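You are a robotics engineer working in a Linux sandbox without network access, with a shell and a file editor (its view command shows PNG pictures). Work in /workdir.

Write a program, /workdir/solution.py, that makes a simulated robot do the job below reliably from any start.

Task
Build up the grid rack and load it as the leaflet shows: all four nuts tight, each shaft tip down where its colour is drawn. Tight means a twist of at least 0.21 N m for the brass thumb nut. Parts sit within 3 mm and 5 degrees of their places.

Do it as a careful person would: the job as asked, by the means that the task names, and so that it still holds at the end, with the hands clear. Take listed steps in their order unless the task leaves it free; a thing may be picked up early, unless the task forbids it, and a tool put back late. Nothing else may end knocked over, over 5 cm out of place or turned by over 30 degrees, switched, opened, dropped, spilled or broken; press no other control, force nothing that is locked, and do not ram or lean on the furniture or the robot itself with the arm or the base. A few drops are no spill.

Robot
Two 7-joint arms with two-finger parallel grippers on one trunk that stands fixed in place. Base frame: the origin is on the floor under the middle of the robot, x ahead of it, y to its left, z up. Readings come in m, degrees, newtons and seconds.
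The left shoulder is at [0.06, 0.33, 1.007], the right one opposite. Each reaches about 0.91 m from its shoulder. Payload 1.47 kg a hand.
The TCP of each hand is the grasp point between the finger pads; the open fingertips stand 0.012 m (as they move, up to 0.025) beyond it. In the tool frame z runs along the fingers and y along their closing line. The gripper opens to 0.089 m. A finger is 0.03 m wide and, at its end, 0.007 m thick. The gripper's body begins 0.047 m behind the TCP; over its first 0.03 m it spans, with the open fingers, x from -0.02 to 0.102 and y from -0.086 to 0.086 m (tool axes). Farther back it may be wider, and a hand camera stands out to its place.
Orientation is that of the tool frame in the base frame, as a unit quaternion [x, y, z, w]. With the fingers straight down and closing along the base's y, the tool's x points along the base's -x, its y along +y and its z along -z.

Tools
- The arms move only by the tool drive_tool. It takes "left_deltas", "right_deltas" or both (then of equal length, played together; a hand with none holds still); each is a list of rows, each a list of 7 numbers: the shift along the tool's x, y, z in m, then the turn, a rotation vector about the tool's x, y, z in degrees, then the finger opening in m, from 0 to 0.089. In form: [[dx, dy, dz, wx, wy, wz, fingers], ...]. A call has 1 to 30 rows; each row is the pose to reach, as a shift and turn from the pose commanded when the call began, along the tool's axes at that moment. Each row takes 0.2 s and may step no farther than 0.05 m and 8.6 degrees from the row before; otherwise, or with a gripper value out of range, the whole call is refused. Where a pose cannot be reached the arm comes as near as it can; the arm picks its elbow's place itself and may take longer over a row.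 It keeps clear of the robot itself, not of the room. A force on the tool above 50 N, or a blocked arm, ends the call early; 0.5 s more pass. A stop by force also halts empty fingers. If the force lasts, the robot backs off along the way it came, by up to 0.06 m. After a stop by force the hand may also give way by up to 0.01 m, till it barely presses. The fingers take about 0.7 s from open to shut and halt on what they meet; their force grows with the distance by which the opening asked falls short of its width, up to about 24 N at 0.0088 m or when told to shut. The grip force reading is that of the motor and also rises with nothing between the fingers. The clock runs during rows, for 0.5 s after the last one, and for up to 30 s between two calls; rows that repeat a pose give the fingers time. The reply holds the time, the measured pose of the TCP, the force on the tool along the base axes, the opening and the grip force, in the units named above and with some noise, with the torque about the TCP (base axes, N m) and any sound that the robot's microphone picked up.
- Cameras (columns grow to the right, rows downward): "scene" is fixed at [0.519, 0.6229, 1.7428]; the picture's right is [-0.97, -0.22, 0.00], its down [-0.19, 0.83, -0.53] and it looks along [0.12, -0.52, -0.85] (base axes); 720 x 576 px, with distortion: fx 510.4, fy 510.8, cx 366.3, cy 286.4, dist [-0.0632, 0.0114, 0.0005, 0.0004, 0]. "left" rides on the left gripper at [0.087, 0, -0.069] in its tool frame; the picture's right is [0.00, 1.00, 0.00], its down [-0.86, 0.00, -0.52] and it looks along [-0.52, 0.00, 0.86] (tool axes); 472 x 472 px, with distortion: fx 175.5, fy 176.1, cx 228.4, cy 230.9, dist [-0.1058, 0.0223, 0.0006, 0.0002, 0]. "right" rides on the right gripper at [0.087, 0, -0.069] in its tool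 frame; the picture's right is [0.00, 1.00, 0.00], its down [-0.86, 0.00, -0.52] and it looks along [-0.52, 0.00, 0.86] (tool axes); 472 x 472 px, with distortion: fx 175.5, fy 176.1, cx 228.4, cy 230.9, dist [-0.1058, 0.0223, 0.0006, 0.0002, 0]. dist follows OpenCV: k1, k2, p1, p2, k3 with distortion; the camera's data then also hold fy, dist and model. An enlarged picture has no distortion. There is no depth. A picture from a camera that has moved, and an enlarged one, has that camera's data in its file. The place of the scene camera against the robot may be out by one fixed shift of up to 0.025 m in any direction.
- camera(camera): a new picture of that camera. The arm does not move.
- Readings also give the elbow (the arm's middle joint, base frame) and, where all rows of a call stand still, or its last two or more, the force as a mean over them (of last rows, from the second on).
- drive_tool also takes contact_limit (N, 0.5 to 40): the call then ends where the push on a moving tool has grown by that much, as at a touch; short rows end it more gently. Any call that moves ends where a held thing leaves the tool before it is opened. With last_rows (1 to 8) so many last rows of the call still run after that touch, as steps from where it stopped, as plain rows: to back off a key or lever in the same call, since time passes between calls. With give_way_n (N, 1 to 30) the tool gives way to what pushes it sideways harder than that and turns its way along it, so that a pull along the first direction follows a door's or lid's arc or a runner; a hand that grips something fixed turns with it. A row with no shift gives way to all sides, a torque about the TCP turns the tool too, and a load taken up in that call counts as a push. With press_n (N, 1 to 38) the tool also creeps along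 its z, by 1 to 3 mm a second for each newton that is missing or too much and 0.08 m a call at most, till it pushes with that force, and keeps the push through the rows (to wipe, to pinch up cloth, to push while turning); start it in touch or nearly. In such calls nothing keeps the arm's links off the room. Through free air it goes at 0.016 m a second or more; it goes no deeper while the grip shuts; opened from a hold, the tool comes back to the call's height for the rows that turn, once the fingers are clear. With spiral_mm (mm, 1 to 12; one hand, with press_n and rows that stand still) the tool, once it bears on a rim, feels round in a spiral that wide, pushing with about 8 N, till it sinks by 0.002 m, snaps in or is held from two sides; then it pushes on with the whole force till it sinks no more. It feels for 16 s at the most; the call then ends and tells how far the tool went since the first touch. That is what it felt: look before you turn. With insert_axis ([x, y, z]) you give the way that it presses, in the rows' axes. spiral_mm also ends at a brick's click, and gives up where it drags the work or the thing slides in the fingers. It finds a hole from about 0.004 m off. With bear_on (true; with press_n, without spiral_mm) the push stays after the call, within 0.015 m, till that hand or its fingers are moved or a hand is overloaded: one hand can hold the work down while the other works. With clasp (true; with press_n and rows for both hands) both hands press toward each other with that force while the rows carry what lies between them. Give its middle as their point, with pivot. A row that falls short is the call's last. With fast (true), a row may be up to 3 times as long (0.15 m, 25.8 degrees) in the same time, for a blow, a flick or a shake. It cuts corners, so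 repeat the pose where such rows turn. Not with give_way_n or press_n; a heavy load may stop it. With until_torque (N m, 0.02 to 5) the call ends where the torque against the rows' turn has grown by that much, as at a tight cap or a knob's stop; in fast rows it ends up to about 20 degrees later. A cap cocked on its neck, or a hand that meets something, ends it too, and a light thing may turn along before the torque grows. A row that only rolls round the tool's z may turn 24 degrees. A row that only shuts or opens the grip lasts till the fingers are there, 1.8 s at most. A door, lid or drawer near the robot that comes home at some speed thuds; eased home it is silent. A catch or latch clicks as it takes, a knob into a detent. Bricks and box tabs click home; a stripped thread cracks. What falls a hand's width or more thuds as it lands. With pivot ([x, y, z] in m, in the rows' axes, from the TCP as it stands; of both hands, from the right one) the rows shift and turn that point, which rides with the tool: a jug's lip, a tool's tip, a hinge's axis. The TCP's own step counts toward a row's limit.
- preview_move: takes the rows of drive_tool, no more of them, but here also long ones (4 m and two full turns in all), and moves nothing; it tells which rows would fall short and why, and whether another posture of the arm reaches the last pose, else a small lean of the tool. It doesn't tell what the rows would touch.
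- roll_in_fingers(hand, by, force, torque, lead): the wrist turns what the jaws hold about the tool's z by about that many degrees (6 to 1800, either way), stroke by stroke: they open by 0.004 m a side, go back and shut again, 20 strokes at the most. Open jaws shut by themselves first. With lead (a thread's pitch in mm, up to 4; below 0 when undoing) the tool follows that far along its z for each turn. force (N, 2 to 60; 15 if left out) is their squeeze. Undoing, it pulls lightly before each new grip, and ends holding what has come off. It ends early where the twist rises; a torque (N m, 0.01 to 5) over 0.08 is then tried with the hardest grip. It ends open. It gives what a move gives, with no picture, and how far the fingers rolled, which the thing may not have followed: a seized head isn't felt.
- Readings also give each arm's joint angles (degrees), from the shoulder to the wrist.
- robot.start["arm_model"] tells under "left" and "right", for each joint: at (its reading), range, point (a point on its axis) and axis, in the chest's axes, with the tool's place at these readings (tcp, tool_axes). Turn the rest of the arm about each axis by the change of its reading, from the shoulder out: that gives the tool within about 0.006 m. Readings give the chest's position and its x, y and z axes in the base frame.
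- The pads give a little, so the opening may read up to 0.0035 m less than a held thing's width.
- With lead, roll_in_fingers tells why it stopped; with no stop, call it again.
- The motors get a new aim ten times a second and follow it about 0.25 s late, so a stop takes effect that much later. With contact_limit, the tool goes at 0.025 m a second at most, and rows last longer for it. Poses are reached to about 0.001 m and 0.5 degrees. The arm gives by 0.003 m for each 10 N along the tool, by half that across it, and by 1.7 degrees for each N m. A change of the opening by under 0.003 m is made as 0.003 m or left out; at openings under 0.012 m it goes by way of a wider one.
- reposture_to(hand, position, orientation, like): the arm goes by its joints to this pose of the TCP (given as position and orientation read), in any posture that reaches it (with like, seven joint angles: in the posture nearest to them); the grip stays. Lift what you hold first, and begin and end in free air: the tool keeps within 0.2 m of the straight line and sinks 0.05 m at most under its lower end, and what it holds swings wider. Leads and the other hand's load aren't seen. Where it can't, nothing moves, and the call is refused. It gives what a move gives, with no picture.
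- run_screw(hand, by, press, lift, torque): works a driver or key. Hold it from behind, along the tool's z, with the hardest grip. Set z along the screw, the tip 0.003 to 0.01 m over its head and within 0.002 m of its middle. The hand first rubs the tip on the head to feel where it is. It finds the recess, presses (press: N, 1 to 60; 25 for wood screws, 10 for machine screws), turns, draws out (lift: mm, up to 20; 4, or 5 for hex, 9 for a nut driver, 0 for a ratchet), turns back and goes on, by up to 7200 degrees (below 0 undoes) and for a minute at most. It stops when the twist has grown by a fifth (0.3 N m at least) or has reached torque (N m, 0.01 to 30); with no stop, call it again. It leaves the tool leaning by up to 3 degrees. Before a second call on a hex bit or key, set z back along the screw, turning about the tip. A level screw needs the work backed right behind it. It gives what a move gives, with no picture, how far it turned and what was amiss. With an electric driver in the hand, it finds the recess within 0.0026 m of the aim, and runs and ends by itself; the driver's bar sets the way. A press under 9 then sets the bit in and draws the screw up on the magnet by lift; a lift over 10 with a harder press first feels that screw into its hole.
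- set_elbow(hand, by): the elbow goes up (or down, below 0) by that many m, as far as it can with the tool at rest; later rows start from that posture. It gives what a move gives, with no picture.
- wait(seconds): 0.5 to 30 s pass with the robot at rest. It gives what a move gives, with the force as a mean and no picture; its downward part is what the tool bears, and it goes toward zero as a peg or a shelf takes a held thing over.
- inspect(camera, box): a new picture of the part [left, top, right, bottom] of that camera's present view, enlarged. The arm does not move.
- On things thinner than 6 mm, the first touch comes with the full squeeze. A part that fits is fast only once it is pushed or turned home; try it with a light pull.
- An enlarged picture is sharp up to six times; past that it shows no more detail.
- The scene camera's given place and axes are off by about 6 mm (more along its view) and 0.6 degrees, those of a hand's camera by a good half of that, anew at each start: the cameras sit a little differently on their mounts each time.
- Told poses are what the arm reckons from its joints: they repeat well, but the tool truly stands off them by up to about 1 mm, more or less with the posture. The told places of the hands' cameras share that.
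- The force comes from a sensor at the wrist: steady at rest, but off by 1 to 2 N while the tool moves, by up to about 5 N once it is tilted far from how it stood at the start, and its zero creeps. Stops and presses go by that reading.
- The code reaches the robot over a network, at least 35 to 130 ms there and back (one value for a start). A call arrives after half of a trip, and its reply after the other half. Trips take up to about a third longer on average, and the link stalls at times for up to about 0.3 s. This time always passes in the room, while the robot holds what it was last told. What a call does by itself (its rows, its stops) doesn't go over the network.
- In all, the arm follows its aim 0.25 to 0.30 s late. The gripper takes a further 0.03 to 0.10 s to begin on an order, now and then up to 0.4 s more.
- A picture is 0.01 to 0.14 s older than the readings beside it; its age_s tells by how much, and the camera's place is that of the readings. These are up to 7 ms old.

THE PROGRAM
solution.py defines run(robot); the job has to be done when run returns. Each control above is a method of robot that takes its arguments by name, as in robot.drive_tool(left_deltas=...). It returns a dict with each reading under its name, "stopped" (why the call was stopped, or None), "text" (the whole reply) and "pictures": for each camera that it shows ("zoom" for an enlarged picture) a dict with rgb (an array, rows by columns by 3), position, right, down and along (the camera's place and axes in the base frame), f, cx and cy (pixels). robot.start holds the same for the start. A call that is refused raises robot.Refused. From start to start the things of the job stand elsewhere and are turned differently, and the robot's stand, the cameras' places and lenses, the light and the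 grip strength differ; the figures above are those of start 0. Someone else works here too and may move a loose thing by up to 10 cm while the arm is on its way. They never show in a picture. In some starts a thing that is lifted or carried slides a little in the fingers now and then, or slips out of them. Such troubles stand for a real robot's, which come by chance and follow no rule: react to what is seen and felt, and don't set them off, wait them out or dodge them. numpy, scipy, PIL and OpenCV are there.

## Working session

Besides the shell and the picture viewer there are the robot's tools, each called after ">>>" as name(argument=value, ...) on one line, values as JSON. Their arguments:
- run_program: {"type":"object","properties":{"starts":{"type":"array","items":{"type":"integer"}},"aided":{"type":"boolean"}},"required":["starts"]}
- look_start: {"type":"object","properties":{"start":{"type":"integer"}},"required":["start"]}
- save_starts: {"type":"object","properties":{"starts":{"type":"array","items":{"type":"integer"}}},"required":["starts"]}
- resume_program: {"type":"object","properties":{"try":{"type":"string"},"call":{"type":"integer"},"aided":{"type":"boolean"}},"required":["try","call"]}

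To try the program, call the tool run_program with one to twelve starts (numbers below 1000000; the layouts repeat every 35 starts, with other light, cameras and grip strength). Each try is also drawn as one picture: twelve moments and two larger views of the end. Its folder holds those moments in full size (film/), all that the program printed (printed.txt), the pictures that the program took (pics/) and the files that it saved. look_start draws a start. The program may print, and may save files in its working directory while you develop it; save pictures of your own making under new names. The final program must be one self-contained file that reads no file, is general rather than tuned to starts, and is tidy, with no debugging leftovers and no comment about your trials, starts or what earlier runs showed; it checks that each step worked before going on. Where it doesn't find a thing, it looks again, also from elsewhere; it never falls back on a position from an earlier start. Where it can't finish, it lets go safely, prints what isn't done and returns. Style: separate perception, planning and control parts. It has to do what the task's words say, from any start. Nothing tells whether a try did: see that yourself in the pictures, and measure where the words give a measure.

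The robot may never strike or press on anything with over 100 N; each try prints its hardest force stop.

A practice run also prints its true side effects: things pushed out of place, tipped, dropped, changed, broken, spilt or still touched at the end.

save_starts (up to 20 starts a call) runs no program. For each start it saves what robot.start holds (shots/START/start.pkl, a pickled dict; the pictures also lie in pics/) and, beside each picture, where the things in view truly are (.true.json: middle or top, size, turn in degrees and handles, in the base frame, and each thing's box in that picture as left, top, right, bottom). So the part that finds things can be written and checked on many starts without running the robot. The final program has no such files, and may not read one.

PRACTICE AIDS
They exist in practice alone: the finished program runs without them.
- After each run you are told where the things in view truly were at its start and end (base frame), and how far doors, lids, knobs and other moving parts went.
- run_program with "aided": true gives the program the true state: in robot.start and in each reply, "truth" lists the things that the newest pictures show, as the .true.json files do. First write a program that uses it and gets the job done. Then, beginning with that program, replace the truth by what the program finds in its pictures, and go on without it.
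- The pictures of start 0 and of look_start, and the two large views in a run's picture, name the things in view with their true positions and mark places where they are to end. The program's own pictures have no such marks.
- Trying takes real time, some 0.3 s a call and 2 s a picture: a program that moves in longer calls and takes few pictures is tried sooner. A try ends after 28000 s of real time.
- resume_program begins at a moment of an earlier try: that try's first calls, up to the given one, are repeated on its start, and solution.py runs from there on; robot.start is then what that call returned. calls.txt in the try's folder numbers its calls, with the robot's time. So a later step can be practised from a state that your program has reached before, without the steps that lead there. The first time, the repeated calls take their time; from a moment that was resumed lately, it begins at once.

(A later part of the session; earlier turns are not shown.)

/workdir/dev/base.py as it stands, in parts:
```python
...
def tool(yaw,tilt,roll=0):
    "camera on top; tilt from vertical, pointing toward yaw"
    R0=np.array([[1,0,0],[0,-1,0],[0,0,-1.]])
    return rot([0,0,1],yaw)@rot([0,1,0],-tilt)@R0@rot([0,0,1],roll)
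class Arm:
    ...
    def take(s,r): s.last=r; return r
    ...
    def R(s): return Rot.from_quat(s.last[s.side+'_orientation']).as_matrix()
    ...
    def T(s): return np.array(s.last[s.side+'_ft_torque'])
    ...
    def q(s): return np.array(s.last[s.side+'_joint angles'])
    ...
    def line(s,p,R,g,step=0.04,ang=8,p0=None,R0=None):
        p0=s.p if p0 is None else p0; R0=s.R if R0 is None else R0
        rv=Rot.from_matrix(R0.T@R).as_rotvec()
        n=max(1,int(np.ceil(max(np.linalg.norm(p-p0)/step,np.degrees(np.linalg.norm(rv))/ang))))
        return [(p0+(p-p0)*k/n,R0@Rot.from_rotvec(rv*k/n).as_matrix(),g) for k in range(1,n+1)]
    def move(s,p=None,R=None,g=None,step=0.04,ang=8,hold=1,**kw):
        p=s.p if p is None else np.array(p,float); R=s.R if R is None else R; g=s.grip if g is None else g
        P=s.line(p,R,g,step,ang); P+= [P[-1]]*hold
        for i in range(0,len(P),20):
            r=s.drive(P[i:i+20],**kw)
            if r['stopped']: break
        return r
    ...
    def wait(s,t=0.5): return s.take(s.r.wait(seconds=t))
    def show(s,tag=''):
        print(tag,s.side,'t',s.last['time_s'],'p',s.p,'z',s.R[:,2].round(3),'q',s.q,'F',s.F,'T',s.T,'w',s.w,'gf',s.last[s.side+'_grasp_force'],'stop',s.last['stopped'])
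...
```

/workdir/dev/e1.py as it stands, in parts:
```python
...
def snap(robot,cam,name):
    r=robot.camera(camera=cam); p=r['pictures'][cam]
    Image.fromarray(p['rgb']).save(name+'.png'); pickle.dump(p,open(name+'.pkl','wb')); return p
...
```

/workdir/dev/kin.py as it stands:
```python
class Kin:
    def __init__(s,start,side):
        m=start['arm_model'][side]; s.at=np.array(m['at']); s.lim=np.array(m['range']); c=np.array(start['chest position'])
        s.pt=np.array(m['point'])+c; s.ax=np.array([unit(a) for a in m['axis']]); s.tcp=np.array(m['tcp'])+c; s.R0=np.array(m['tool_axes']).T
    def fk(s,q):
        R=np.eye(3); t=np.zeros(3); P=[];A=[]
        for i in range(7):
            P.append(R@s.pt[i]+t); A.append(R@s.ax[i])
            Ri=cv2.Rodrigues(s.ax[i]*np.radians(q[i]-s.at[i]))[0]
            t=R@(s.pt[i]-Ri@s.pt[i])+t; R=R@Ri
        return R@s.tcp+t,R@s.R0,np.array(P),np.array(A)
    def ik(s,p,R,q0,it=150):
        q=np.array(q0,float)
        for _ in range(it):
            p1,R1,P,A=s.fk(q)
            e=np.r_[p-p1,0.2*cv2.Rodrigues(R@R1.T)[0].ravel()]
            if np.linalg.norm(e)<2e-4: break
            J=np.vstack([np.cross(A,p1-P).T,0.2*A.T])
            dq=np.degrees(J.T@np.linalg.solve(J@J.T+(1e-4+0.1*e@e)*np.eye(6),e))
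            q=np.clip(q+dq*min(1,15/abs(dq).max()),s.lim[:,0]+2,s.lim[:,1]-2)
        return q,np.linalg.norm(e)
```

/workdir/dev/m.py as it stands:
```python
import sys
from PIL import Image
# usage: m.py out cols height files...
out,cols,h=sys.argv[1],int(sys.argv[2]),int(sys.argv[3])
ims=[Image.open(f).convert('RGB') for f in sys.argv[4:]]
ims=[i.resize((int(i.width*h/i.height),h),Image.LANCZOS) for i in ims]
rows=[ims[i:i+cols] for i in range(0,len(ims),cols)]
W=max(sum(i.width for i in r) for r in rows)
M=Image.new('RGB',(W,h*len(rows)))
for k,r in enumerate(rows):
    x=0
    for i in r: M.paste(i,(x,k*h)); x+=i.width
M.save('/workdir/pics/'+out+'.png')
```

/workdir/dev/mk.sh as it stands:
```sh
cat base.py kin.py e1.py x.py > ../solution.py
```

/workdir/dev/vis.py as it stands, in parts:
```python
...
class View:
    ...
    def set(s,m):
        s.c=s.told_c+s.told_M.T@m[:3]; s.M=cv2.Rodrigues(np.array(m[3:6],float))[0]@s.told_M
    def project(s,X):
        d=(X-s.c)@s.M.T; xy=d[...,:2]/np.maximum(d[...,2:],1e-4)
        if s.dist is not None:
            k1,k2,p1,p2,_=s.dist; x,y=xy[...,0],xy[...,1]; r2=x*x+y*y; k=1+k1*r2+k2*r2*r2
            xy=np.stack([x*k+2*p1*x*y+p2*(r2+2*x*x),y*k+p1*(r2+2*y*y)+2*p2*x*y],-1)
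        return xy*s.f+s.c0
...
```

>>> run_program(starts=[0])

```text
start 0: the program ran to its end; ended at 143 s after 86 calls; force stops 0; side effects: none; picture: runs/005_start0/film.png
truly, at the start (base frame, m): grid plate middle [0.73, 0.41, 0.763], turned -90.0 degrees; tall spacer middle [0.582, 0.487, 0.799], turned -90.0 degrees; tall spacer middle [0.582, 0.422, 0.799], turned -90.0 degrees; tall spacer middle [0.582, 0.357, 0.799], turned -90.0 degrees; tall spacer middle [0.582, 0.292, 0.799], turned -90.0 degrees; red banded shaft middle [0.66, -0.14, 0.78], turned 0.0 degrees; blue banded shaft middle [0.66, -0.198, 0.78], turned 0.0 degrees; blue banded shaft middle [0.66, -0.256, 0.78], turned 0.0 degrees; red banded shaft middle [0.66, -0.314, 0.78], turned 0.0 degrees; blue banded shaft middle [0.66, -0.372, 0.78], turned 0.0 degrees; red banded shaft middle [0.66, -0.43, 0.78], turned 0.0 degrees; brass thumb nut middle [0.561, 0.2, 0.747], turned 134.0 degrees; brass thumb nut middle [0.583, 0.147, 0.747], turned 173.0 degrees; brass thumb nut middle [0.55, -0.004, 0.747], turned -95.0 degrees; brass thumb nut middle [0.819, -0.169, 0.747], turned 11.0 degrees
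truly, at the end (base frame, m): grid plate middle [0.744, 0.369, 0.763], turned -89.0 degrees; tall spacer middle [0.646, 0.199, 0.834], turned -94.0 degrees; tall spacer middle [0.646, -0.039, 0.834], turned -124.0 degrees; tall spacer middle [0.794, 0.199, 0.834], turned -92.0 degrees; tall spacer middle [0.793, -0.039, 0.834], turned -117.0 degrees; red banded shaft middle [0.66, -0.14, 0.78], turned 0.0 degrees; blue banded shaft middle [0.66, -0.198, 0.78], turned 0.0 degrees; blue banded shaft middle [0.66, -0.256, 0.78], turned 0.0 degrees; red banded shaft middle [0.66, -0.314, 0.78], turned 0.0 degrees; blue banded shaft middle [0.66, -0.372, 0.78], turned 0.0 degrees; red banded shaft middle [0.66, -0.43, 0.78], turned 0.0 degrees; brass thumb nut middle [0.561, 0.2, 0.747], turned 134.0 degrees; brass thumb nut middle [0.583, 0.147, 0.747], turned 173.0 degrees; brass thumb nut middle [0.55, -0.004, 0.747], turned -95.0 degrees; brass thumb nut middle [0.819, -0.169, 0.747], turned 11.0 degrees; leaflet middle [1.056, -0.068, 0.873], turned -97.0 degrees
   14.6  139.6  137.5   44.6    4.7  -59.3] F [ 0.1 -0.2 -0.7] T [0.03 0.04 0.03] w 0.0226 gf 23.7 stop None
over left t 107.3 p [0.6461 0.1992 1.0067] z [ 0.767 -0.166 -0.619] q [-156.3   -3.3  171.3  133.3   13.5   -8.4  -11.3] F [ 0.2  0.7 -0.4] T [-0.01  0.06 -0.04] w 0.0226 gf 24.2 stop None
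in left t 108.4 p [0.6459 0.1988 1.0063] z [ 0.766 -0.166 -0.621] q [-155.6   -3.4  171.1  133.2   15.8   -8.4  -13.3] F [ 0.3  0.1 -0.3] T [ 0.    0.11 -0.02] w 0.0226 gf 23.7 stop None
 left t 109.4 p [0.646  0.1992 1.0064] z [ 0.768 -0.164 -0.619] q [-155.5   -3.4  171.   133.1   15.8   -8.4  -13.3] F [ 0.4  0.6 -0.8] T [-0.03  0.05 -0.06] w 0.0226 gf 24.2 stop None
 left t 116.7 p [0.6863 0.4496 0.8299] z [ 0.377 -0.004 -0.926] q [-168.1  -68.4  114.    62.7 -103.7  -65.1  131.4] F [-0.1  0.   0.3] T [0.   0.   0.01] w 0.0659 gf 0.0 stop None
 left t 117.9 p [0.6853 0.4494 0.7993] z [ 0.371 -0.004 -0.929] q [-167.8  -70.6  115.    64.5 -101.6  -62.9  129.2] F [ 0.  -0.2  0.3] T [0.04 0.02 0.02] w 0.0659 gf 0.0 stop None
 left t 120.0 p [0.6856 0.4493 0.7727] z [ 0.377  0.005 -0.926] q [-167.1  -72.3  115.8   66.7  -99.4  -60.1  126.8] F [ 0.2 -0.2  0. ] T [0.04 0.03 0.03] w 0.0659 gf 0.0 stop None
grip left t 121.5 p [0.6856 0.4495 0.7735] z [ 0.364  0.006 -0.932] q [-167.7  -73.1  115.3   64.6 -100.1  -61.2  128.8] F [ 0.3 -2.7  2.5] T [ 0.29  0.45 -0.01] w 0.0499 gf 23.5 stop None
 left t 122.5 p [0.6856 0.4496 0.7735] z [ 0.365  0.008 -0.931] q [-167.6  -73.   115.3   64.8 -100.   -61.1  128.7] F [-1.  -1.5  2.2] T [0.41 0.41 0.06] w 0.0499 gf 22.9 stop None
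up left t 126.2 p [0.686  0.4497 0.803 ] z [ 0.371  0.004 -0.929] q [-167.2  -71.   113.2   64.4 -100.8  -63.7  129.7] F [-0.2 -0.3 -8.7] T [0.41 0.4  0.03] w 0.0499 gf 23.0 stop None
up left t 129.8 p [0.6839 0.4501 0.9524] z [ 0.375  0.001 -0.927] q [-175.4  -71.3   88.9   39.3  -88.4  -87.   145.2] F [ 0.1  0.2 -8.6] T [0.34 0.45 0.  ] w 0.0499 gf 23.3 stop None
over left t 136.4 p [0.6752 0.1479 0.9249] z [ 0.377 -0.001 -0.926] q [-143.7  -76.2   81.4   39.6  -90.6  -83.9  175.3] F [0.1 0.  0.1] T [0.01 0.02 0.01] w 0.0 gf 19.8 stop None
down left t 139.7 p [0.6731 0.1323 0.9046] z [ 0.377 -0.001 -0.926] q [-140.9  -78.3   81.3   42.3  -90.1  -82.3  175.6] F [-0.2  0.   0.2] T [ 0.01 -0.02  0.02] w 0.0 gf 19.9 stop None
 left t 140.8 p [0.673  0.1322 0.9046] z [ 0.377  0.001 -0.926] q [-140.9  -78.3   81.3   42.3  -90.1  -82.3  175.6] F [-0.2  0.   0.3] T [ 0.01 -0.03  0.01] w 0.0 gf 19.3 stop None
```

```bash
cd /workdir/runs/005_start0; cut -c1-200 printed.txt | sed -n '5,32p' | sed 's/  */ /g; s/ z \[[^]]*\]//'; sed -n '70,86p' calls.txt | cut -c1-220;  python3 ../../dev/m.py a 4 400 sp292.png sp487.png pl0.png pl1.png pl2.png pl3.png pl5.png
```

```text
at left t 10.5 p [0.5814 0.2929 0.8385] q [-25.7 27.5 38.5 148.3 24.2 -47.6 -24.4] F [ 0.1 -0.3 0.8] T [0.04 0.11 0.05] w 0.0452 gf 0.2 stop None
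grip left t 11.7 p [0.5819 0.2924 0.8387] q [-25.4 27.5 38.4 148.2 24.5 -47.7 -24.5] F [0.1 0.2 0.5] T [0.09 0.04 0.05] w 0.0226 gf 23.6 stop None
 left t 12.8 p [0.5819 0.2924 0.8387] q [-25.4 27.5 38.4 148.2 24.5 -47.6 -24.5] F [0. 0.2 0.5] T [0.09 0.05 0.04] w 0.0226 gf 23.7 stop None
lifted left t 17.2 p [0.5828 0.2921 1.0395] q [-16.5 -15.7 22.5 146.4 8.9 -3.5 -0.7] F [ 0.3 -0.1 -0.6] T [0.02 0.07 0.02] w 0.0226 gf 24.0 stop None
over left t 23.1 p [ 0.7938 -0.0385 1.0063] q [-136.7 -46.2 157. 70.8 39.4 15.8 -25.6] F [-0.1 0.4 -0.9] T [-0.02 -0.01 -0.03] w 0.0226 gf 23.7 stop None
in left t 29.8 p [ 0.7944 -0.0399 0.8732] q [-132.5 -61. 152.2 66.8 74.9 10.3 -51.7] F [0.2 0.8 0. ] T [ 0. 0.05 -0.04] w 0.0226 gf 23.8 stop stopped in row 15 (
 left t 30.8 p [ 0.7942 -0.0396 0.8732] q [-132.3 -60.9 151.9 67. 74.5 10.6 -51.2] F [2. 1.3 0. ] T [ 0.11 -0.07 -0.03] w 0.0226 gf 24.1 stop None
at left t 38.1 p [0.5818 0.3571 0.8381] q [-114. -27.5 114.7 136.1 149. 24.9 -129.7] F [ 0.3 -0.4 1. ] T [0.05 0.14 0.07] w 0.0449 gf 0.1 stop None
grip left t 39.3 p [0.5819 0.3571 0.8383] q [-114. -27.5 114.7 136. 148.9 24.9 -129.7] F [ 0.3 -0.2 1.2] T [0.06 0.15 0.07] w 0.0226 gf 23.8 stop None
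 left t 40.4 p [0.5819 0.3571 0.8383] q [-114. -27.5 114.7 136. 148.9 24.9 -129.7] F [0.4 0. 1.1] T [0.05 0.14 0.05] w 0.0226 gf 24.1 stop None
lifted left t 45.0 p [0.5821 0.3574 1.0397] q [-42.2 -18.6 44.4 138.9 72.8 7.8 -62.2] F [ 0.1 -0.3 -0.3] T [0.03 0.09 0.04] w 0.0222 gf 24.0 stop None
over left t 50.6 p [0.7943 0.1994 1.0061] q [-141. -33. 149.2 93.2 58.6 9.6 -43.9] F [ 0.1 0.1 -0.6] T [0.01 0.06 0. ] w 0.0222 gf 24.2 stop None
in left t 57.2 p [0.7947 0.1993 0.8747] q [-137.5 -49.5 144.3 87.1 105.6 11. -80.7] F [-0.2 -0.2 0.8] T [-0.01 0.11 0.02] w 0.0222 gf 23.9 stop stopped in row 15 (
 left t 58.3 p [0.7946 0.1992 0.8747] q [-137.5 -49.5 144.2 87.2 105.7 11. -80.8] F [2.8 0.2 0.4] T [-0.02 0.09 -0.04] w 0.0222 gf 23.7 stop None
at left t 64.8 p [0.5816 0.4225 0.8386] q [-131.6 -22.2 122.1 135.5 139.9 28.1 -132.9] F [ 0.5 -0.3 0.9] T [0.05 0.15 0.05] w 0.0449 gf 0.0 stop None
grip left t 66.0 p [0.5827 0.4222 0.8386] q [-131.4 -22.5 122. 135.2 140.5 27.8 -132.7] F [-0.1 0. 1.1] T [0.04 0.12 0.03] w 0.0226 gf 23.8 stop None
 left t 67.0 p [0.5826 0.4222 0.8386] q [-131.4 -22.5 122. 135.2 140.5 27.8 -132.8] F [-0.1 0.1 1.1] T [0.03 0.11 0.02] w 0.0226 gf 23.6 stop None
lifted left t 71.6 p [0.5829 0.4214 1.0394] q [ -97.4 33.8 110.8 122.3 106.2 -32.6 -125.7] F [ 0.2 0. -0.4] T [0.01 0.09 0.03] w 0.0226 gf 23.7 stop None
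over left t 77.3 p [ 0.6463 -0.0394 1.0061] q [ -3.8 45.7 68.9 83.8 95.5 -41.3 -123.2] F [ 0. 0.6 -1. ] T [-0.04 0. -0.04] w 0.0226 gf 23.7 stop None
in left t 84.0 p [ 0.646 -0.0394 0.874 ] q [ -3.6 54.1 60.8 101.9 58.7 -39.1 -86.6] F [0.4 0.6 0.8] T [-0.04 0.01 -0.04] w 0.0226 gf 23.8 stop stopped in row 15 (left ha
 left t 85.0 p [ 0.646 -0.0394 0.874 ] q [ -3.6 54.1 60.8 101.9 58.7 -39.1 -86.6] F [0.1 0.5 0.1] T [-0.02 0.02 -0.03] w 0.0226 gf 24.1 stop None
at left t 92.7 p [0.5822 0.4861 0.8385] q [-86.3 56.6 76.8 141.6 35.1 -38.2 -82.8] F [0.1 0.4 0.5] T [-0.02 0.07 -0.01] w 0.0449 gf 0.1 stop None
grip left t 93.7 p [0.5826 0.4865 0.8379] q [-86.2 56.6 76.7 141.6 34.9 -38.2 -82.8] F [0.3 0.2 0.4] T [0.03 0.07 0.02] w 0.0226 gf 23.9 stop None
 left t 94.8 p [0.5826 0.4866 0.8378] q [-86.2 56.7 76.6 141.6 34.9 -38.2 -82.8] F [0.1 0.1 0.4] T [0.01 0.05 0.02] w 0.0226 gf 24.0 stop None
lifted left t 99.2 p [0.5819 0.4869 1.0395] q [-152.6 14.6 139.6 137.5 44.6 4.7 -59.3] F [ 0.1 -0.2 -0.7] T [0.03 0.04 0.03] w 0.0226 gf 23.7 stop None
over left t 107.3 p [0.6461 0.1992 1.0067] q [-156.3 -3.3 171.3 133.3 13.5 -8.4 -11.3] F [ 0.2 0.7 -0.4] T [-0.01 0.06 -0.04] w 0.0226 gf 24.2 stop None
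in left t 108.4 p [0.6459 0.1988 1.0063] q [-155.6 -3.4 171.1 133.2 15.8 -8.4 -13.3] F [ 0.3 0.1 -0.3] T [ 0. 0.11 -0.02] w 0.0226 gf 23.7 stop None
 left t 109.4 p [0.646 0.1992 1.0064] q [-155.5 -3.4 171. 133.1 15.8 -8.4 -13.3] F [ 0.4 0.6 -0.8] T [-0.03 0.05 -0.06] w 0.0226 gf 24.2 stop None
70 122.6 s inspect
71 125.2 s drive_tool
72 126.2 s wait
73 128.8 s drive_tool
74 129.8 s wait
75 129.9 s camera
76 130.2 s inspect
77 131.9 s drive_tool
78 135.3 s drive_tool
79 136.4 s wait
80 136.5 s camera
81 136.7 s inspect
82 139.7 s drive_tool
83 140.8 s wait
84 142.2 s drive_tool
85 143.0 s drive_tool
86 143.0 s camera
```

View /workdir/pics/a.png

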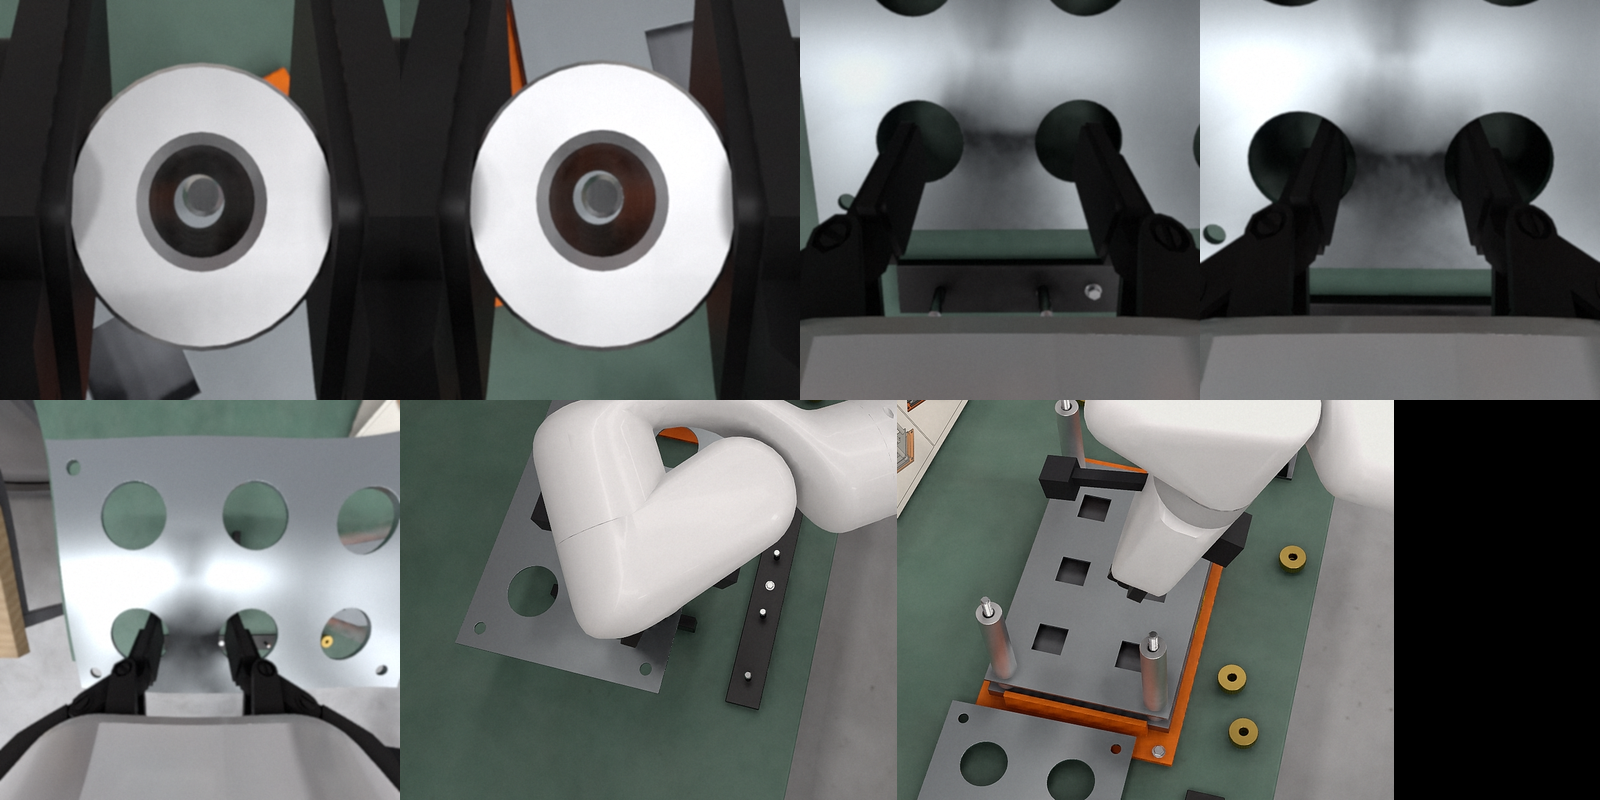

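```bash
cd /workdir/dev; cat >> e1.py <<'EOF'
class Log:
    STD=('time_s','left_position','left_orientation','left_ft_','left_opening','left_grasp','left_joint ','left_elbow','right_position','right_orientation','right_ft_','right_opening','right_grasp','right_joint ','right_elbow','chest ','left joints allow','right joints allow')
    def __init__(s,r): s.r=r; s.start=r.start; s.Refused=r.Refused; s.n=0
    def __getattr__(s,k):
        f=getattr(s.r,k)
        def g(**kw):
            s.n+=1
            r=f(**kw); x=[l for l in r['text'].split('\n') if not l.startswith(s.STD)]
            if x and k not in('inspect','camera'): print('   #%d %s: %s'%(s.n,k,' | '.join(x)))
            return r
        return g
EOF
cat > x.py <<'EOF'
def run(robot):
    print(robot.start.keys(), robot.start.get('pictures',{}).keys())
    robot=Log(robot)
    L=Arm(robot,'left'); L.take(robot.wait(seconds=0.5)); L.grip=0; L.show()
    C=np.array([0.72,0.08,0]);T=tool(0,22);g=np.array([-0.0413,0.0396,0])
    for i in range(5):
        L.wait(2); L.show()
    snap(robot,'left','a')
    for i in range(8):
        L.move(L.p+[0,-0.02,0],T,step=0.01); L.show()
        snap(robot,'left','b%d'%i)
        if L.w<0.03: break
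EOF
sh mk.sh
```

```text
(no output)
```

>>> resume_program(try="005_start0", call=76)

```text
start 0: the program ran to its end; ended at 148 s after 11 calls; force stops 0; side effects: none; picture: runs/006_start0/film.png
truly, at the start (base frame, m): grid plate middle [0.73, 0.41, 0.763], turned -90.0 degrees; tall spacer middle [0.582, 0.487, 0.799], turned -90.0 degrees; tall spacer middle [0.582, 0.422, 0.799], turned -90.0 degrees; tall spacer middle [0.582, 0.357, 0.799], turned -90.0 degrees; tall spacer middle [0.582, 0.292, 0.799], turned -90.0 degrees; red banded shaft middle [0.66, -0.14, 0.78], turned 0.0 degrees; blue banded shaft middle [0.66, -0.198, 0.78], turned 0.0 degrees; blue banded shaft middle [0.66, -0.256, 0.78], turned 0.0 degrees; red banded shaft middle [0.66, -0.314, 0.78], turned 0.0 degrees; blue banded shaft middle [0.66, -0.372, 0.78], turned 0.0 degrees; red banded shaft middle [0.66, -0.43, 0.78], turned 0.0 degrees; brass thumb nut middle [0.561, 0.2, 0.747], turned 134.0 degrees; brass thumb nut middle [0.583, 0.147, 0.747], turned 173.0 degrees; brass thumb nut middle [0.55, -0.004, 0.747], turned -95.0 degrees; brass thumb nut middle [0.819, -0.169, 0.747], turned 11.0 degrees
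truly, at the end (base frame, m): grid plate middle [0.744, 0.389, 0.763], turned -90.0 degrees; tall spacer middle [0.646, 0.199, 0.834], turned -94.0 degrees; tall spacer middle [0.646, -0.039, 0.834], turned -124.0 degrees; tall spacer middle [0.794, 0.199, 0.834], turned -92.0 degrees; tall spacer middle [0.793, -0.039, 0.834], turned -117.0 degrees; red banded shaft middle [0.66, -0.14, 0.78], turned 0.0 degrees; blue banded shaft middle [0.66, -0.198, 0.78], turned 0.0 degrees; blue banded shaft middle [0.66, -0.256, 0.78], turned 0.0 degrees; red banded shaft middle [0.66, -0.314, 0.78], turned 0.0 degrees; blue banded shaft middle [0.66, -0.372, 0.78], turned 0.0 degrees; red banded shaft middle [0.66, -0.43, 0.78], turned 0.0 degrees; brass thumb nut middle [0.561, 0.2, 0.747], turned 134.0 degrees; brass thumb nut middle [0.583, 0.147, 0.747], turned 173.0 degrees; brass thumb nut middle [0.55, -0.004, 0.747], turned -95.0 degrees; brass thumb nut middle [0.819, -0.169, 0.747], turned 11.0 degrees
ight_position', 'right_orientation', 'right_ft_force', 'right_ft_torque', 'right_opening', 'right_grasp_force', 'right_joint angles', 'right_elbow', 'chest position', 'chest axes', '2.52 times; it has an f, cx and cy of its own', 'pictures', 'arm_model']) dict_keys(['zoom'])
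   #1 wait: left_mean force: [0.06, 0.2, -8.72] | right_mean force: [0.23, -0.44, 0.66]
 left t 131.2 p [0.6841 0.4499 0.9523] z [ 0.375  0.001 -0.927] q [-175.4  -71.4   88.9   39.3  -88.4  -87.   145.2] F [ 0.2  0.1 -8.6] T [0.35 0.47 0.  ] w 0.0499 gf 22.8 stop None
   #2 wait: left_mean force: [0.07, 0.18, -8.72] | right_mean force: [0.23, -0.46, 0.64]
 left t 133.8 p [0.6841 0.4499 0.9523] z [ 0.375  0.001 -0.927] q [-175.4  -71.4   88.9   39.3  -88.4  -87.   145.2] F [ 0.   0.2 -8.6] T [0.34 0.43 0.  ] w 0.0499 gf 22.5 stop None
   #3 wait: left_mean force: [0.06, 0.17, -8.74] | right_mean force: [0.21, -0.47, 0.63]
 left t 136.4 p [0.6841 0.4499 0.9523] z [ 0.375  0.001 -0.927] q [-175.4  -71.4   88.9   39.3  -88.4  -87.   145.2] F [ 0.1  0.2 -8.8] T [0.34 0.44 0.01] w 0.0499 gf 22.6 stop None
   #4 wait: left_mean force: [0.07, 0.15, -8.74] | right_mean force: [0.23, -0.47, 0.62]
 left t 139.0 p [0.6841 0.4499 0.9523] z [ 0.375  0.001 -0.927] q [-175.4  -71.4   88.9   39.3  -88.4  -87.   145.2] F [ 0.1  0.2 -8.7] T [0.33 0.43 0.  ] w 0.0499 gf 23.1 stop None
   #5 wait: left_mean force: [0.05, 0.14, -8.74] | right_mean force: [0.24, -0.47, 0.63]
 left t 141.5 p [0.6841 0.4499 0.9523] z [ 0.375  0.001 -0.927] q [-175.4  -71.4   88.9   39.3  -88.4  -87.   145.2] F [ 0.   0.1 -8.8] T [0.35 0.42 0.01] w 0.0499 gf 23.3 stop None
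   #6 wait: left_mean force: [0.03, 0.15, -8.73] | right_mean force: [0.24, -0.47, 0.63]
 left t 144.1 p [0.6841 0.4499 0.9523] z [ 0.375  0.001 -0.927] q [-175.4  -71.4   88.9   39.3  -88.4  -87.   145.2] F [ 0.   0.1 -8.6] T [0.35 0.43 0.01] w 0.0499 gf 23.1 stop None
   #8 drive_tool: heard: thud | stopped in row 4 (left hand): the held thing left the tool; the commanded pose is now the measured one
 left t 145.7 p [0.6864 0.4296 0.9545] z [ 0.377  0.004 -0.926] q [-172.1  -71.3   87.9   41.4  -88.7  -86.9  145.9] F [-0.4 -0.1  0.3] T [ 0.02 -0.05  0.02] w 0.0324 gf 2.2 stop stopped in row 4 (left hand): the held thing left the tool; the commanded pose is now the measured one
 left t 148.1 p [0.6856 0.4096 0.9536] z [ 0.375  0.004 -0.927] q [-167.6  -71.4   86.9   46.1  -89.1  -86.7  145.3] F [-0.2  0.   0.2] T [ 0.02 -0.02  0.02] w 0.0 gf 17.7 stop None
```

```bash
cd /workdir/dev; cat > iktest.py <<'EOF'
from base import *
exec(open('kin.py').read())
st=pickle.load(open('../shots/0/start.pkl','rb')); k=Kin(st,'left')
D=[([-25.4,27.5,38.4,148.2,24.5,-47.6,-24.5],[-16.5,-15.7,22.5,146.4,8.9,-3.5,-0.7]),
([-136.7,-46.2,157.,70.8,39.4,15.8,-25.6],[-132.5,-61.,152.2,66.8,74.9,10.3,-51.7]),
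([-114.,-27.5,114.7,136.,148.9,24.9,-129.7],[-42.2,-18.6,44.4,138.9,72.8,7.8,-62.2]),
([-141.,-33.,149.2,93.2,58.6,9.6,-43.9],[-137.5,-49.5,144.3,87.1,105.6,11.,-80.7]),
([-131.4,-22.5,122.,135.2,140.5,27.8,-132.8],[-97.4,33.8,110.8,122.3,106.2,-32.6,-125.7]),
([-3.8,45.7,68.9,83.8,95.5,-41.3,-123.2],[-3.6,54.1,60.8,101.9,58.7,-39.1,-86.6]),
([-86.2,56.7,76.6,141.6,34.9,-38.2,-82.8],[-152.6,14.6,139.6,137.5,44.6,4.7,-59.3]),
([-16.5,-15.7,22.5,146.4,8.9,-3.5,-0.7],[-136.7,-46.2,157.,70.8,39.4,15.8,-25.6]),
([-167.2,-71.,113.2,64.4,-100.8,-63.7,129.7],[-175.4,-71.3,88.9,39.3,-88.4,-87.,145.2]),
([12.2,18.,11.1,101.2,-8.9,30.2,8.2],[-25.5,1.9,31.5,123.6,68.1,34.3,-96.3]),
([-25.5,1.9,31.5,123.6,68.1,34.3,-96.3],[102.7,47.7,-80.5,109.4,29.2,27.9,29.])]
for a,b in D:
    p0,R0,_,_=k.fk(a); p1,R1,_,_=k.fk(b); rv=Rot.from_matrix(R0.T@R1).as_rotvec(); q=np.array(a)
    for t in np.linspace(0,1,60): q,e=k.ik(p0+(p1-p0)*t,R0@Rot.from_rotvec(rv*t).as_matrix(),q)
    print(np.array(b),q.round(1),(k.fk(q)[2][3]-k.fk(b)[2][3]).round(3))
EOF
python3 iktest.py
```

```text
[-16.5 -15.7  22.5 146.4   8.9  -3.5  -0.7] [-16.8 -15.7  23.1 146.4  10.2  -3.5  -1.7] [-0.    -0.001 -0.   ]
[-132.5  -61.   152.2   66.8   74.9   10.3  -51.7] [-143.9  -56.8  171.5   71.    45.3    1.1  -36.8] [0.019 0.034 0.015]
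[-42.2 -18.6  44.4 138.9  72.8   7.8 -62.2] [-41.5 -18.4  43.8 139.   72.5   7.5 -62.1] [-0.     0.002  0.   ]
[-137.5  -49.5  144.3   87.1  105.6   11.   -80.7] [-157.   -44.5  172.8   84.2   99.1   -3.   -90.4] [0.02  0.058 0.015]
[ -97.4   33.8  110.8  122.3  106.2  -32.6 -125.7] [ -98.1   32.8  110.8  122.1  107.5  -31.6 -126.5] [-0.001 -0.004  0.003]
[ -3.6  54.1  60.8 101.9  58.7 -39.1 -86.6] [ -4.   54.8  61.7 101.7  58.8 -39.7 -87.5] [ 0.002  0.002 -0.003]
[-152.6   14.6  139.6  137.5   44.6    4.7  -59.3] [-152.2   14.7  139.2  137.5   44.5    4.6  -59.2] [-0.     0.001 -0.   ]
[-136.7  -46.2  157.    70.8   39.4   15.8  -25.6] [-147.9  -43.6  173.    73.1   13.7   11.9   -9.8] [0.014 0.031 0.008]
[-175.4  -71.3   88.9   39.3  -88.4  -87.   145.2] [-173.   -70.7   90.4   40.2  -90.   -86.4  144.7] [ 0.    -0.012  0.002]
[-25.5   1.9  31.5 123.6  68.1  34.3 -96.3] [-23.8   1.9  29.8 123.6  68.2  34.3 -96.3] [-0. -0.  0.]
[102.7  47.7 -80.5 109.4  29.2  27.9  29. ] [ 41.1  14.1  -5.8 106.9 -53.2  37.4  83.1] [0.094 0.152 0.081]
```

```bash
cd /workdir/dev; cat > ov.py <<'EOF'
from base import *
import json, itertools
exec(open('vis.py').read())
def box(lo,hi):
    C=np.array(list(itertools.product(*zip(lo,hi)))); return [(C[i],C[j]) for i in range(8) for j in range(i) if (C[i]!=C[j]).sum()==1]
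B=[((-0.02,-0.052,-0.077),(0.02,0.052,-0.047)),((-0.038,-0.055,-0.15),(0.038,0.055,-0.077)),((0.075,-0.014,-0.092),(0.103,0.014,-0.062)),((-0.075,-0.02,-0.135),(-0.045,0.02,-0.085)),
   ((-0.015,0.0445,-0.027),(0.015,0.0515,0.012)),((-0.015,-0.0515,-0.027),(0.015,-0.0445,0.012))]
ims=[]
for s,side in [(1,'left'),(9,'left'),(13,'left'),(7,'left'),(8,'right'),(5,'right')]:
    d=pickle.load(open(f'../shots/{s}/start.pkl','rb')); v=View(d['pictures']['scene'])
    p=np.array(d[side+'_position']); R=Rot.from_quat(d[side+'_orientation']).as_matrix()
    t=json.load(open(f'../shots/{s}/pics/000_scene.true.json'))['things']
    # remove the fixed shift of the scene camera by the boxes of the nuts
    X=np.array([x['centre'] for x in t if 'nut' in x['name'] or 'spacer' in x['name']]); U=np.array([[(x['box'][0]+x['box'][2])/2,(x['box'][1]+x['box'][3])/2] for x in t if 'nut' in x['name'] or 'spacer' in x['name']])
    def f(m): v.set(m); return np.r_[(v.project(X)-U).ravel(),m[3:]/0.01*.5,m[:3]/0.02*.5]
    m=least_squares(f,np.zeros(6),x_scale=0.01).x; v.set(m)
    c=v.project(p+R@[0,0,-0.09]); k=3.0; h=110
    A=np.array([[k,0,-k*(c[0]-h*0.75)],[0,k,-k*(c[1]-h)]]); im=cv2.warpAffine(v.rgb,A,(int(1.5*h*k),int(2*h*k)),flags=cv2.INTER_CUBIC)
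    for b in B:
        for e in box(*b):
            u=[tuple((A@np.r_[v.project(p+R@x),1]).astype(int)) for x in e]; cv2.line(im,u[0],u[1],(255,0,0),1)
    ims.append(im)
Image.fromarray(np.hstack(ims[:4])).save('../pics/a.png')
EOF
python3 ov.py
```

```text
(no output)
```

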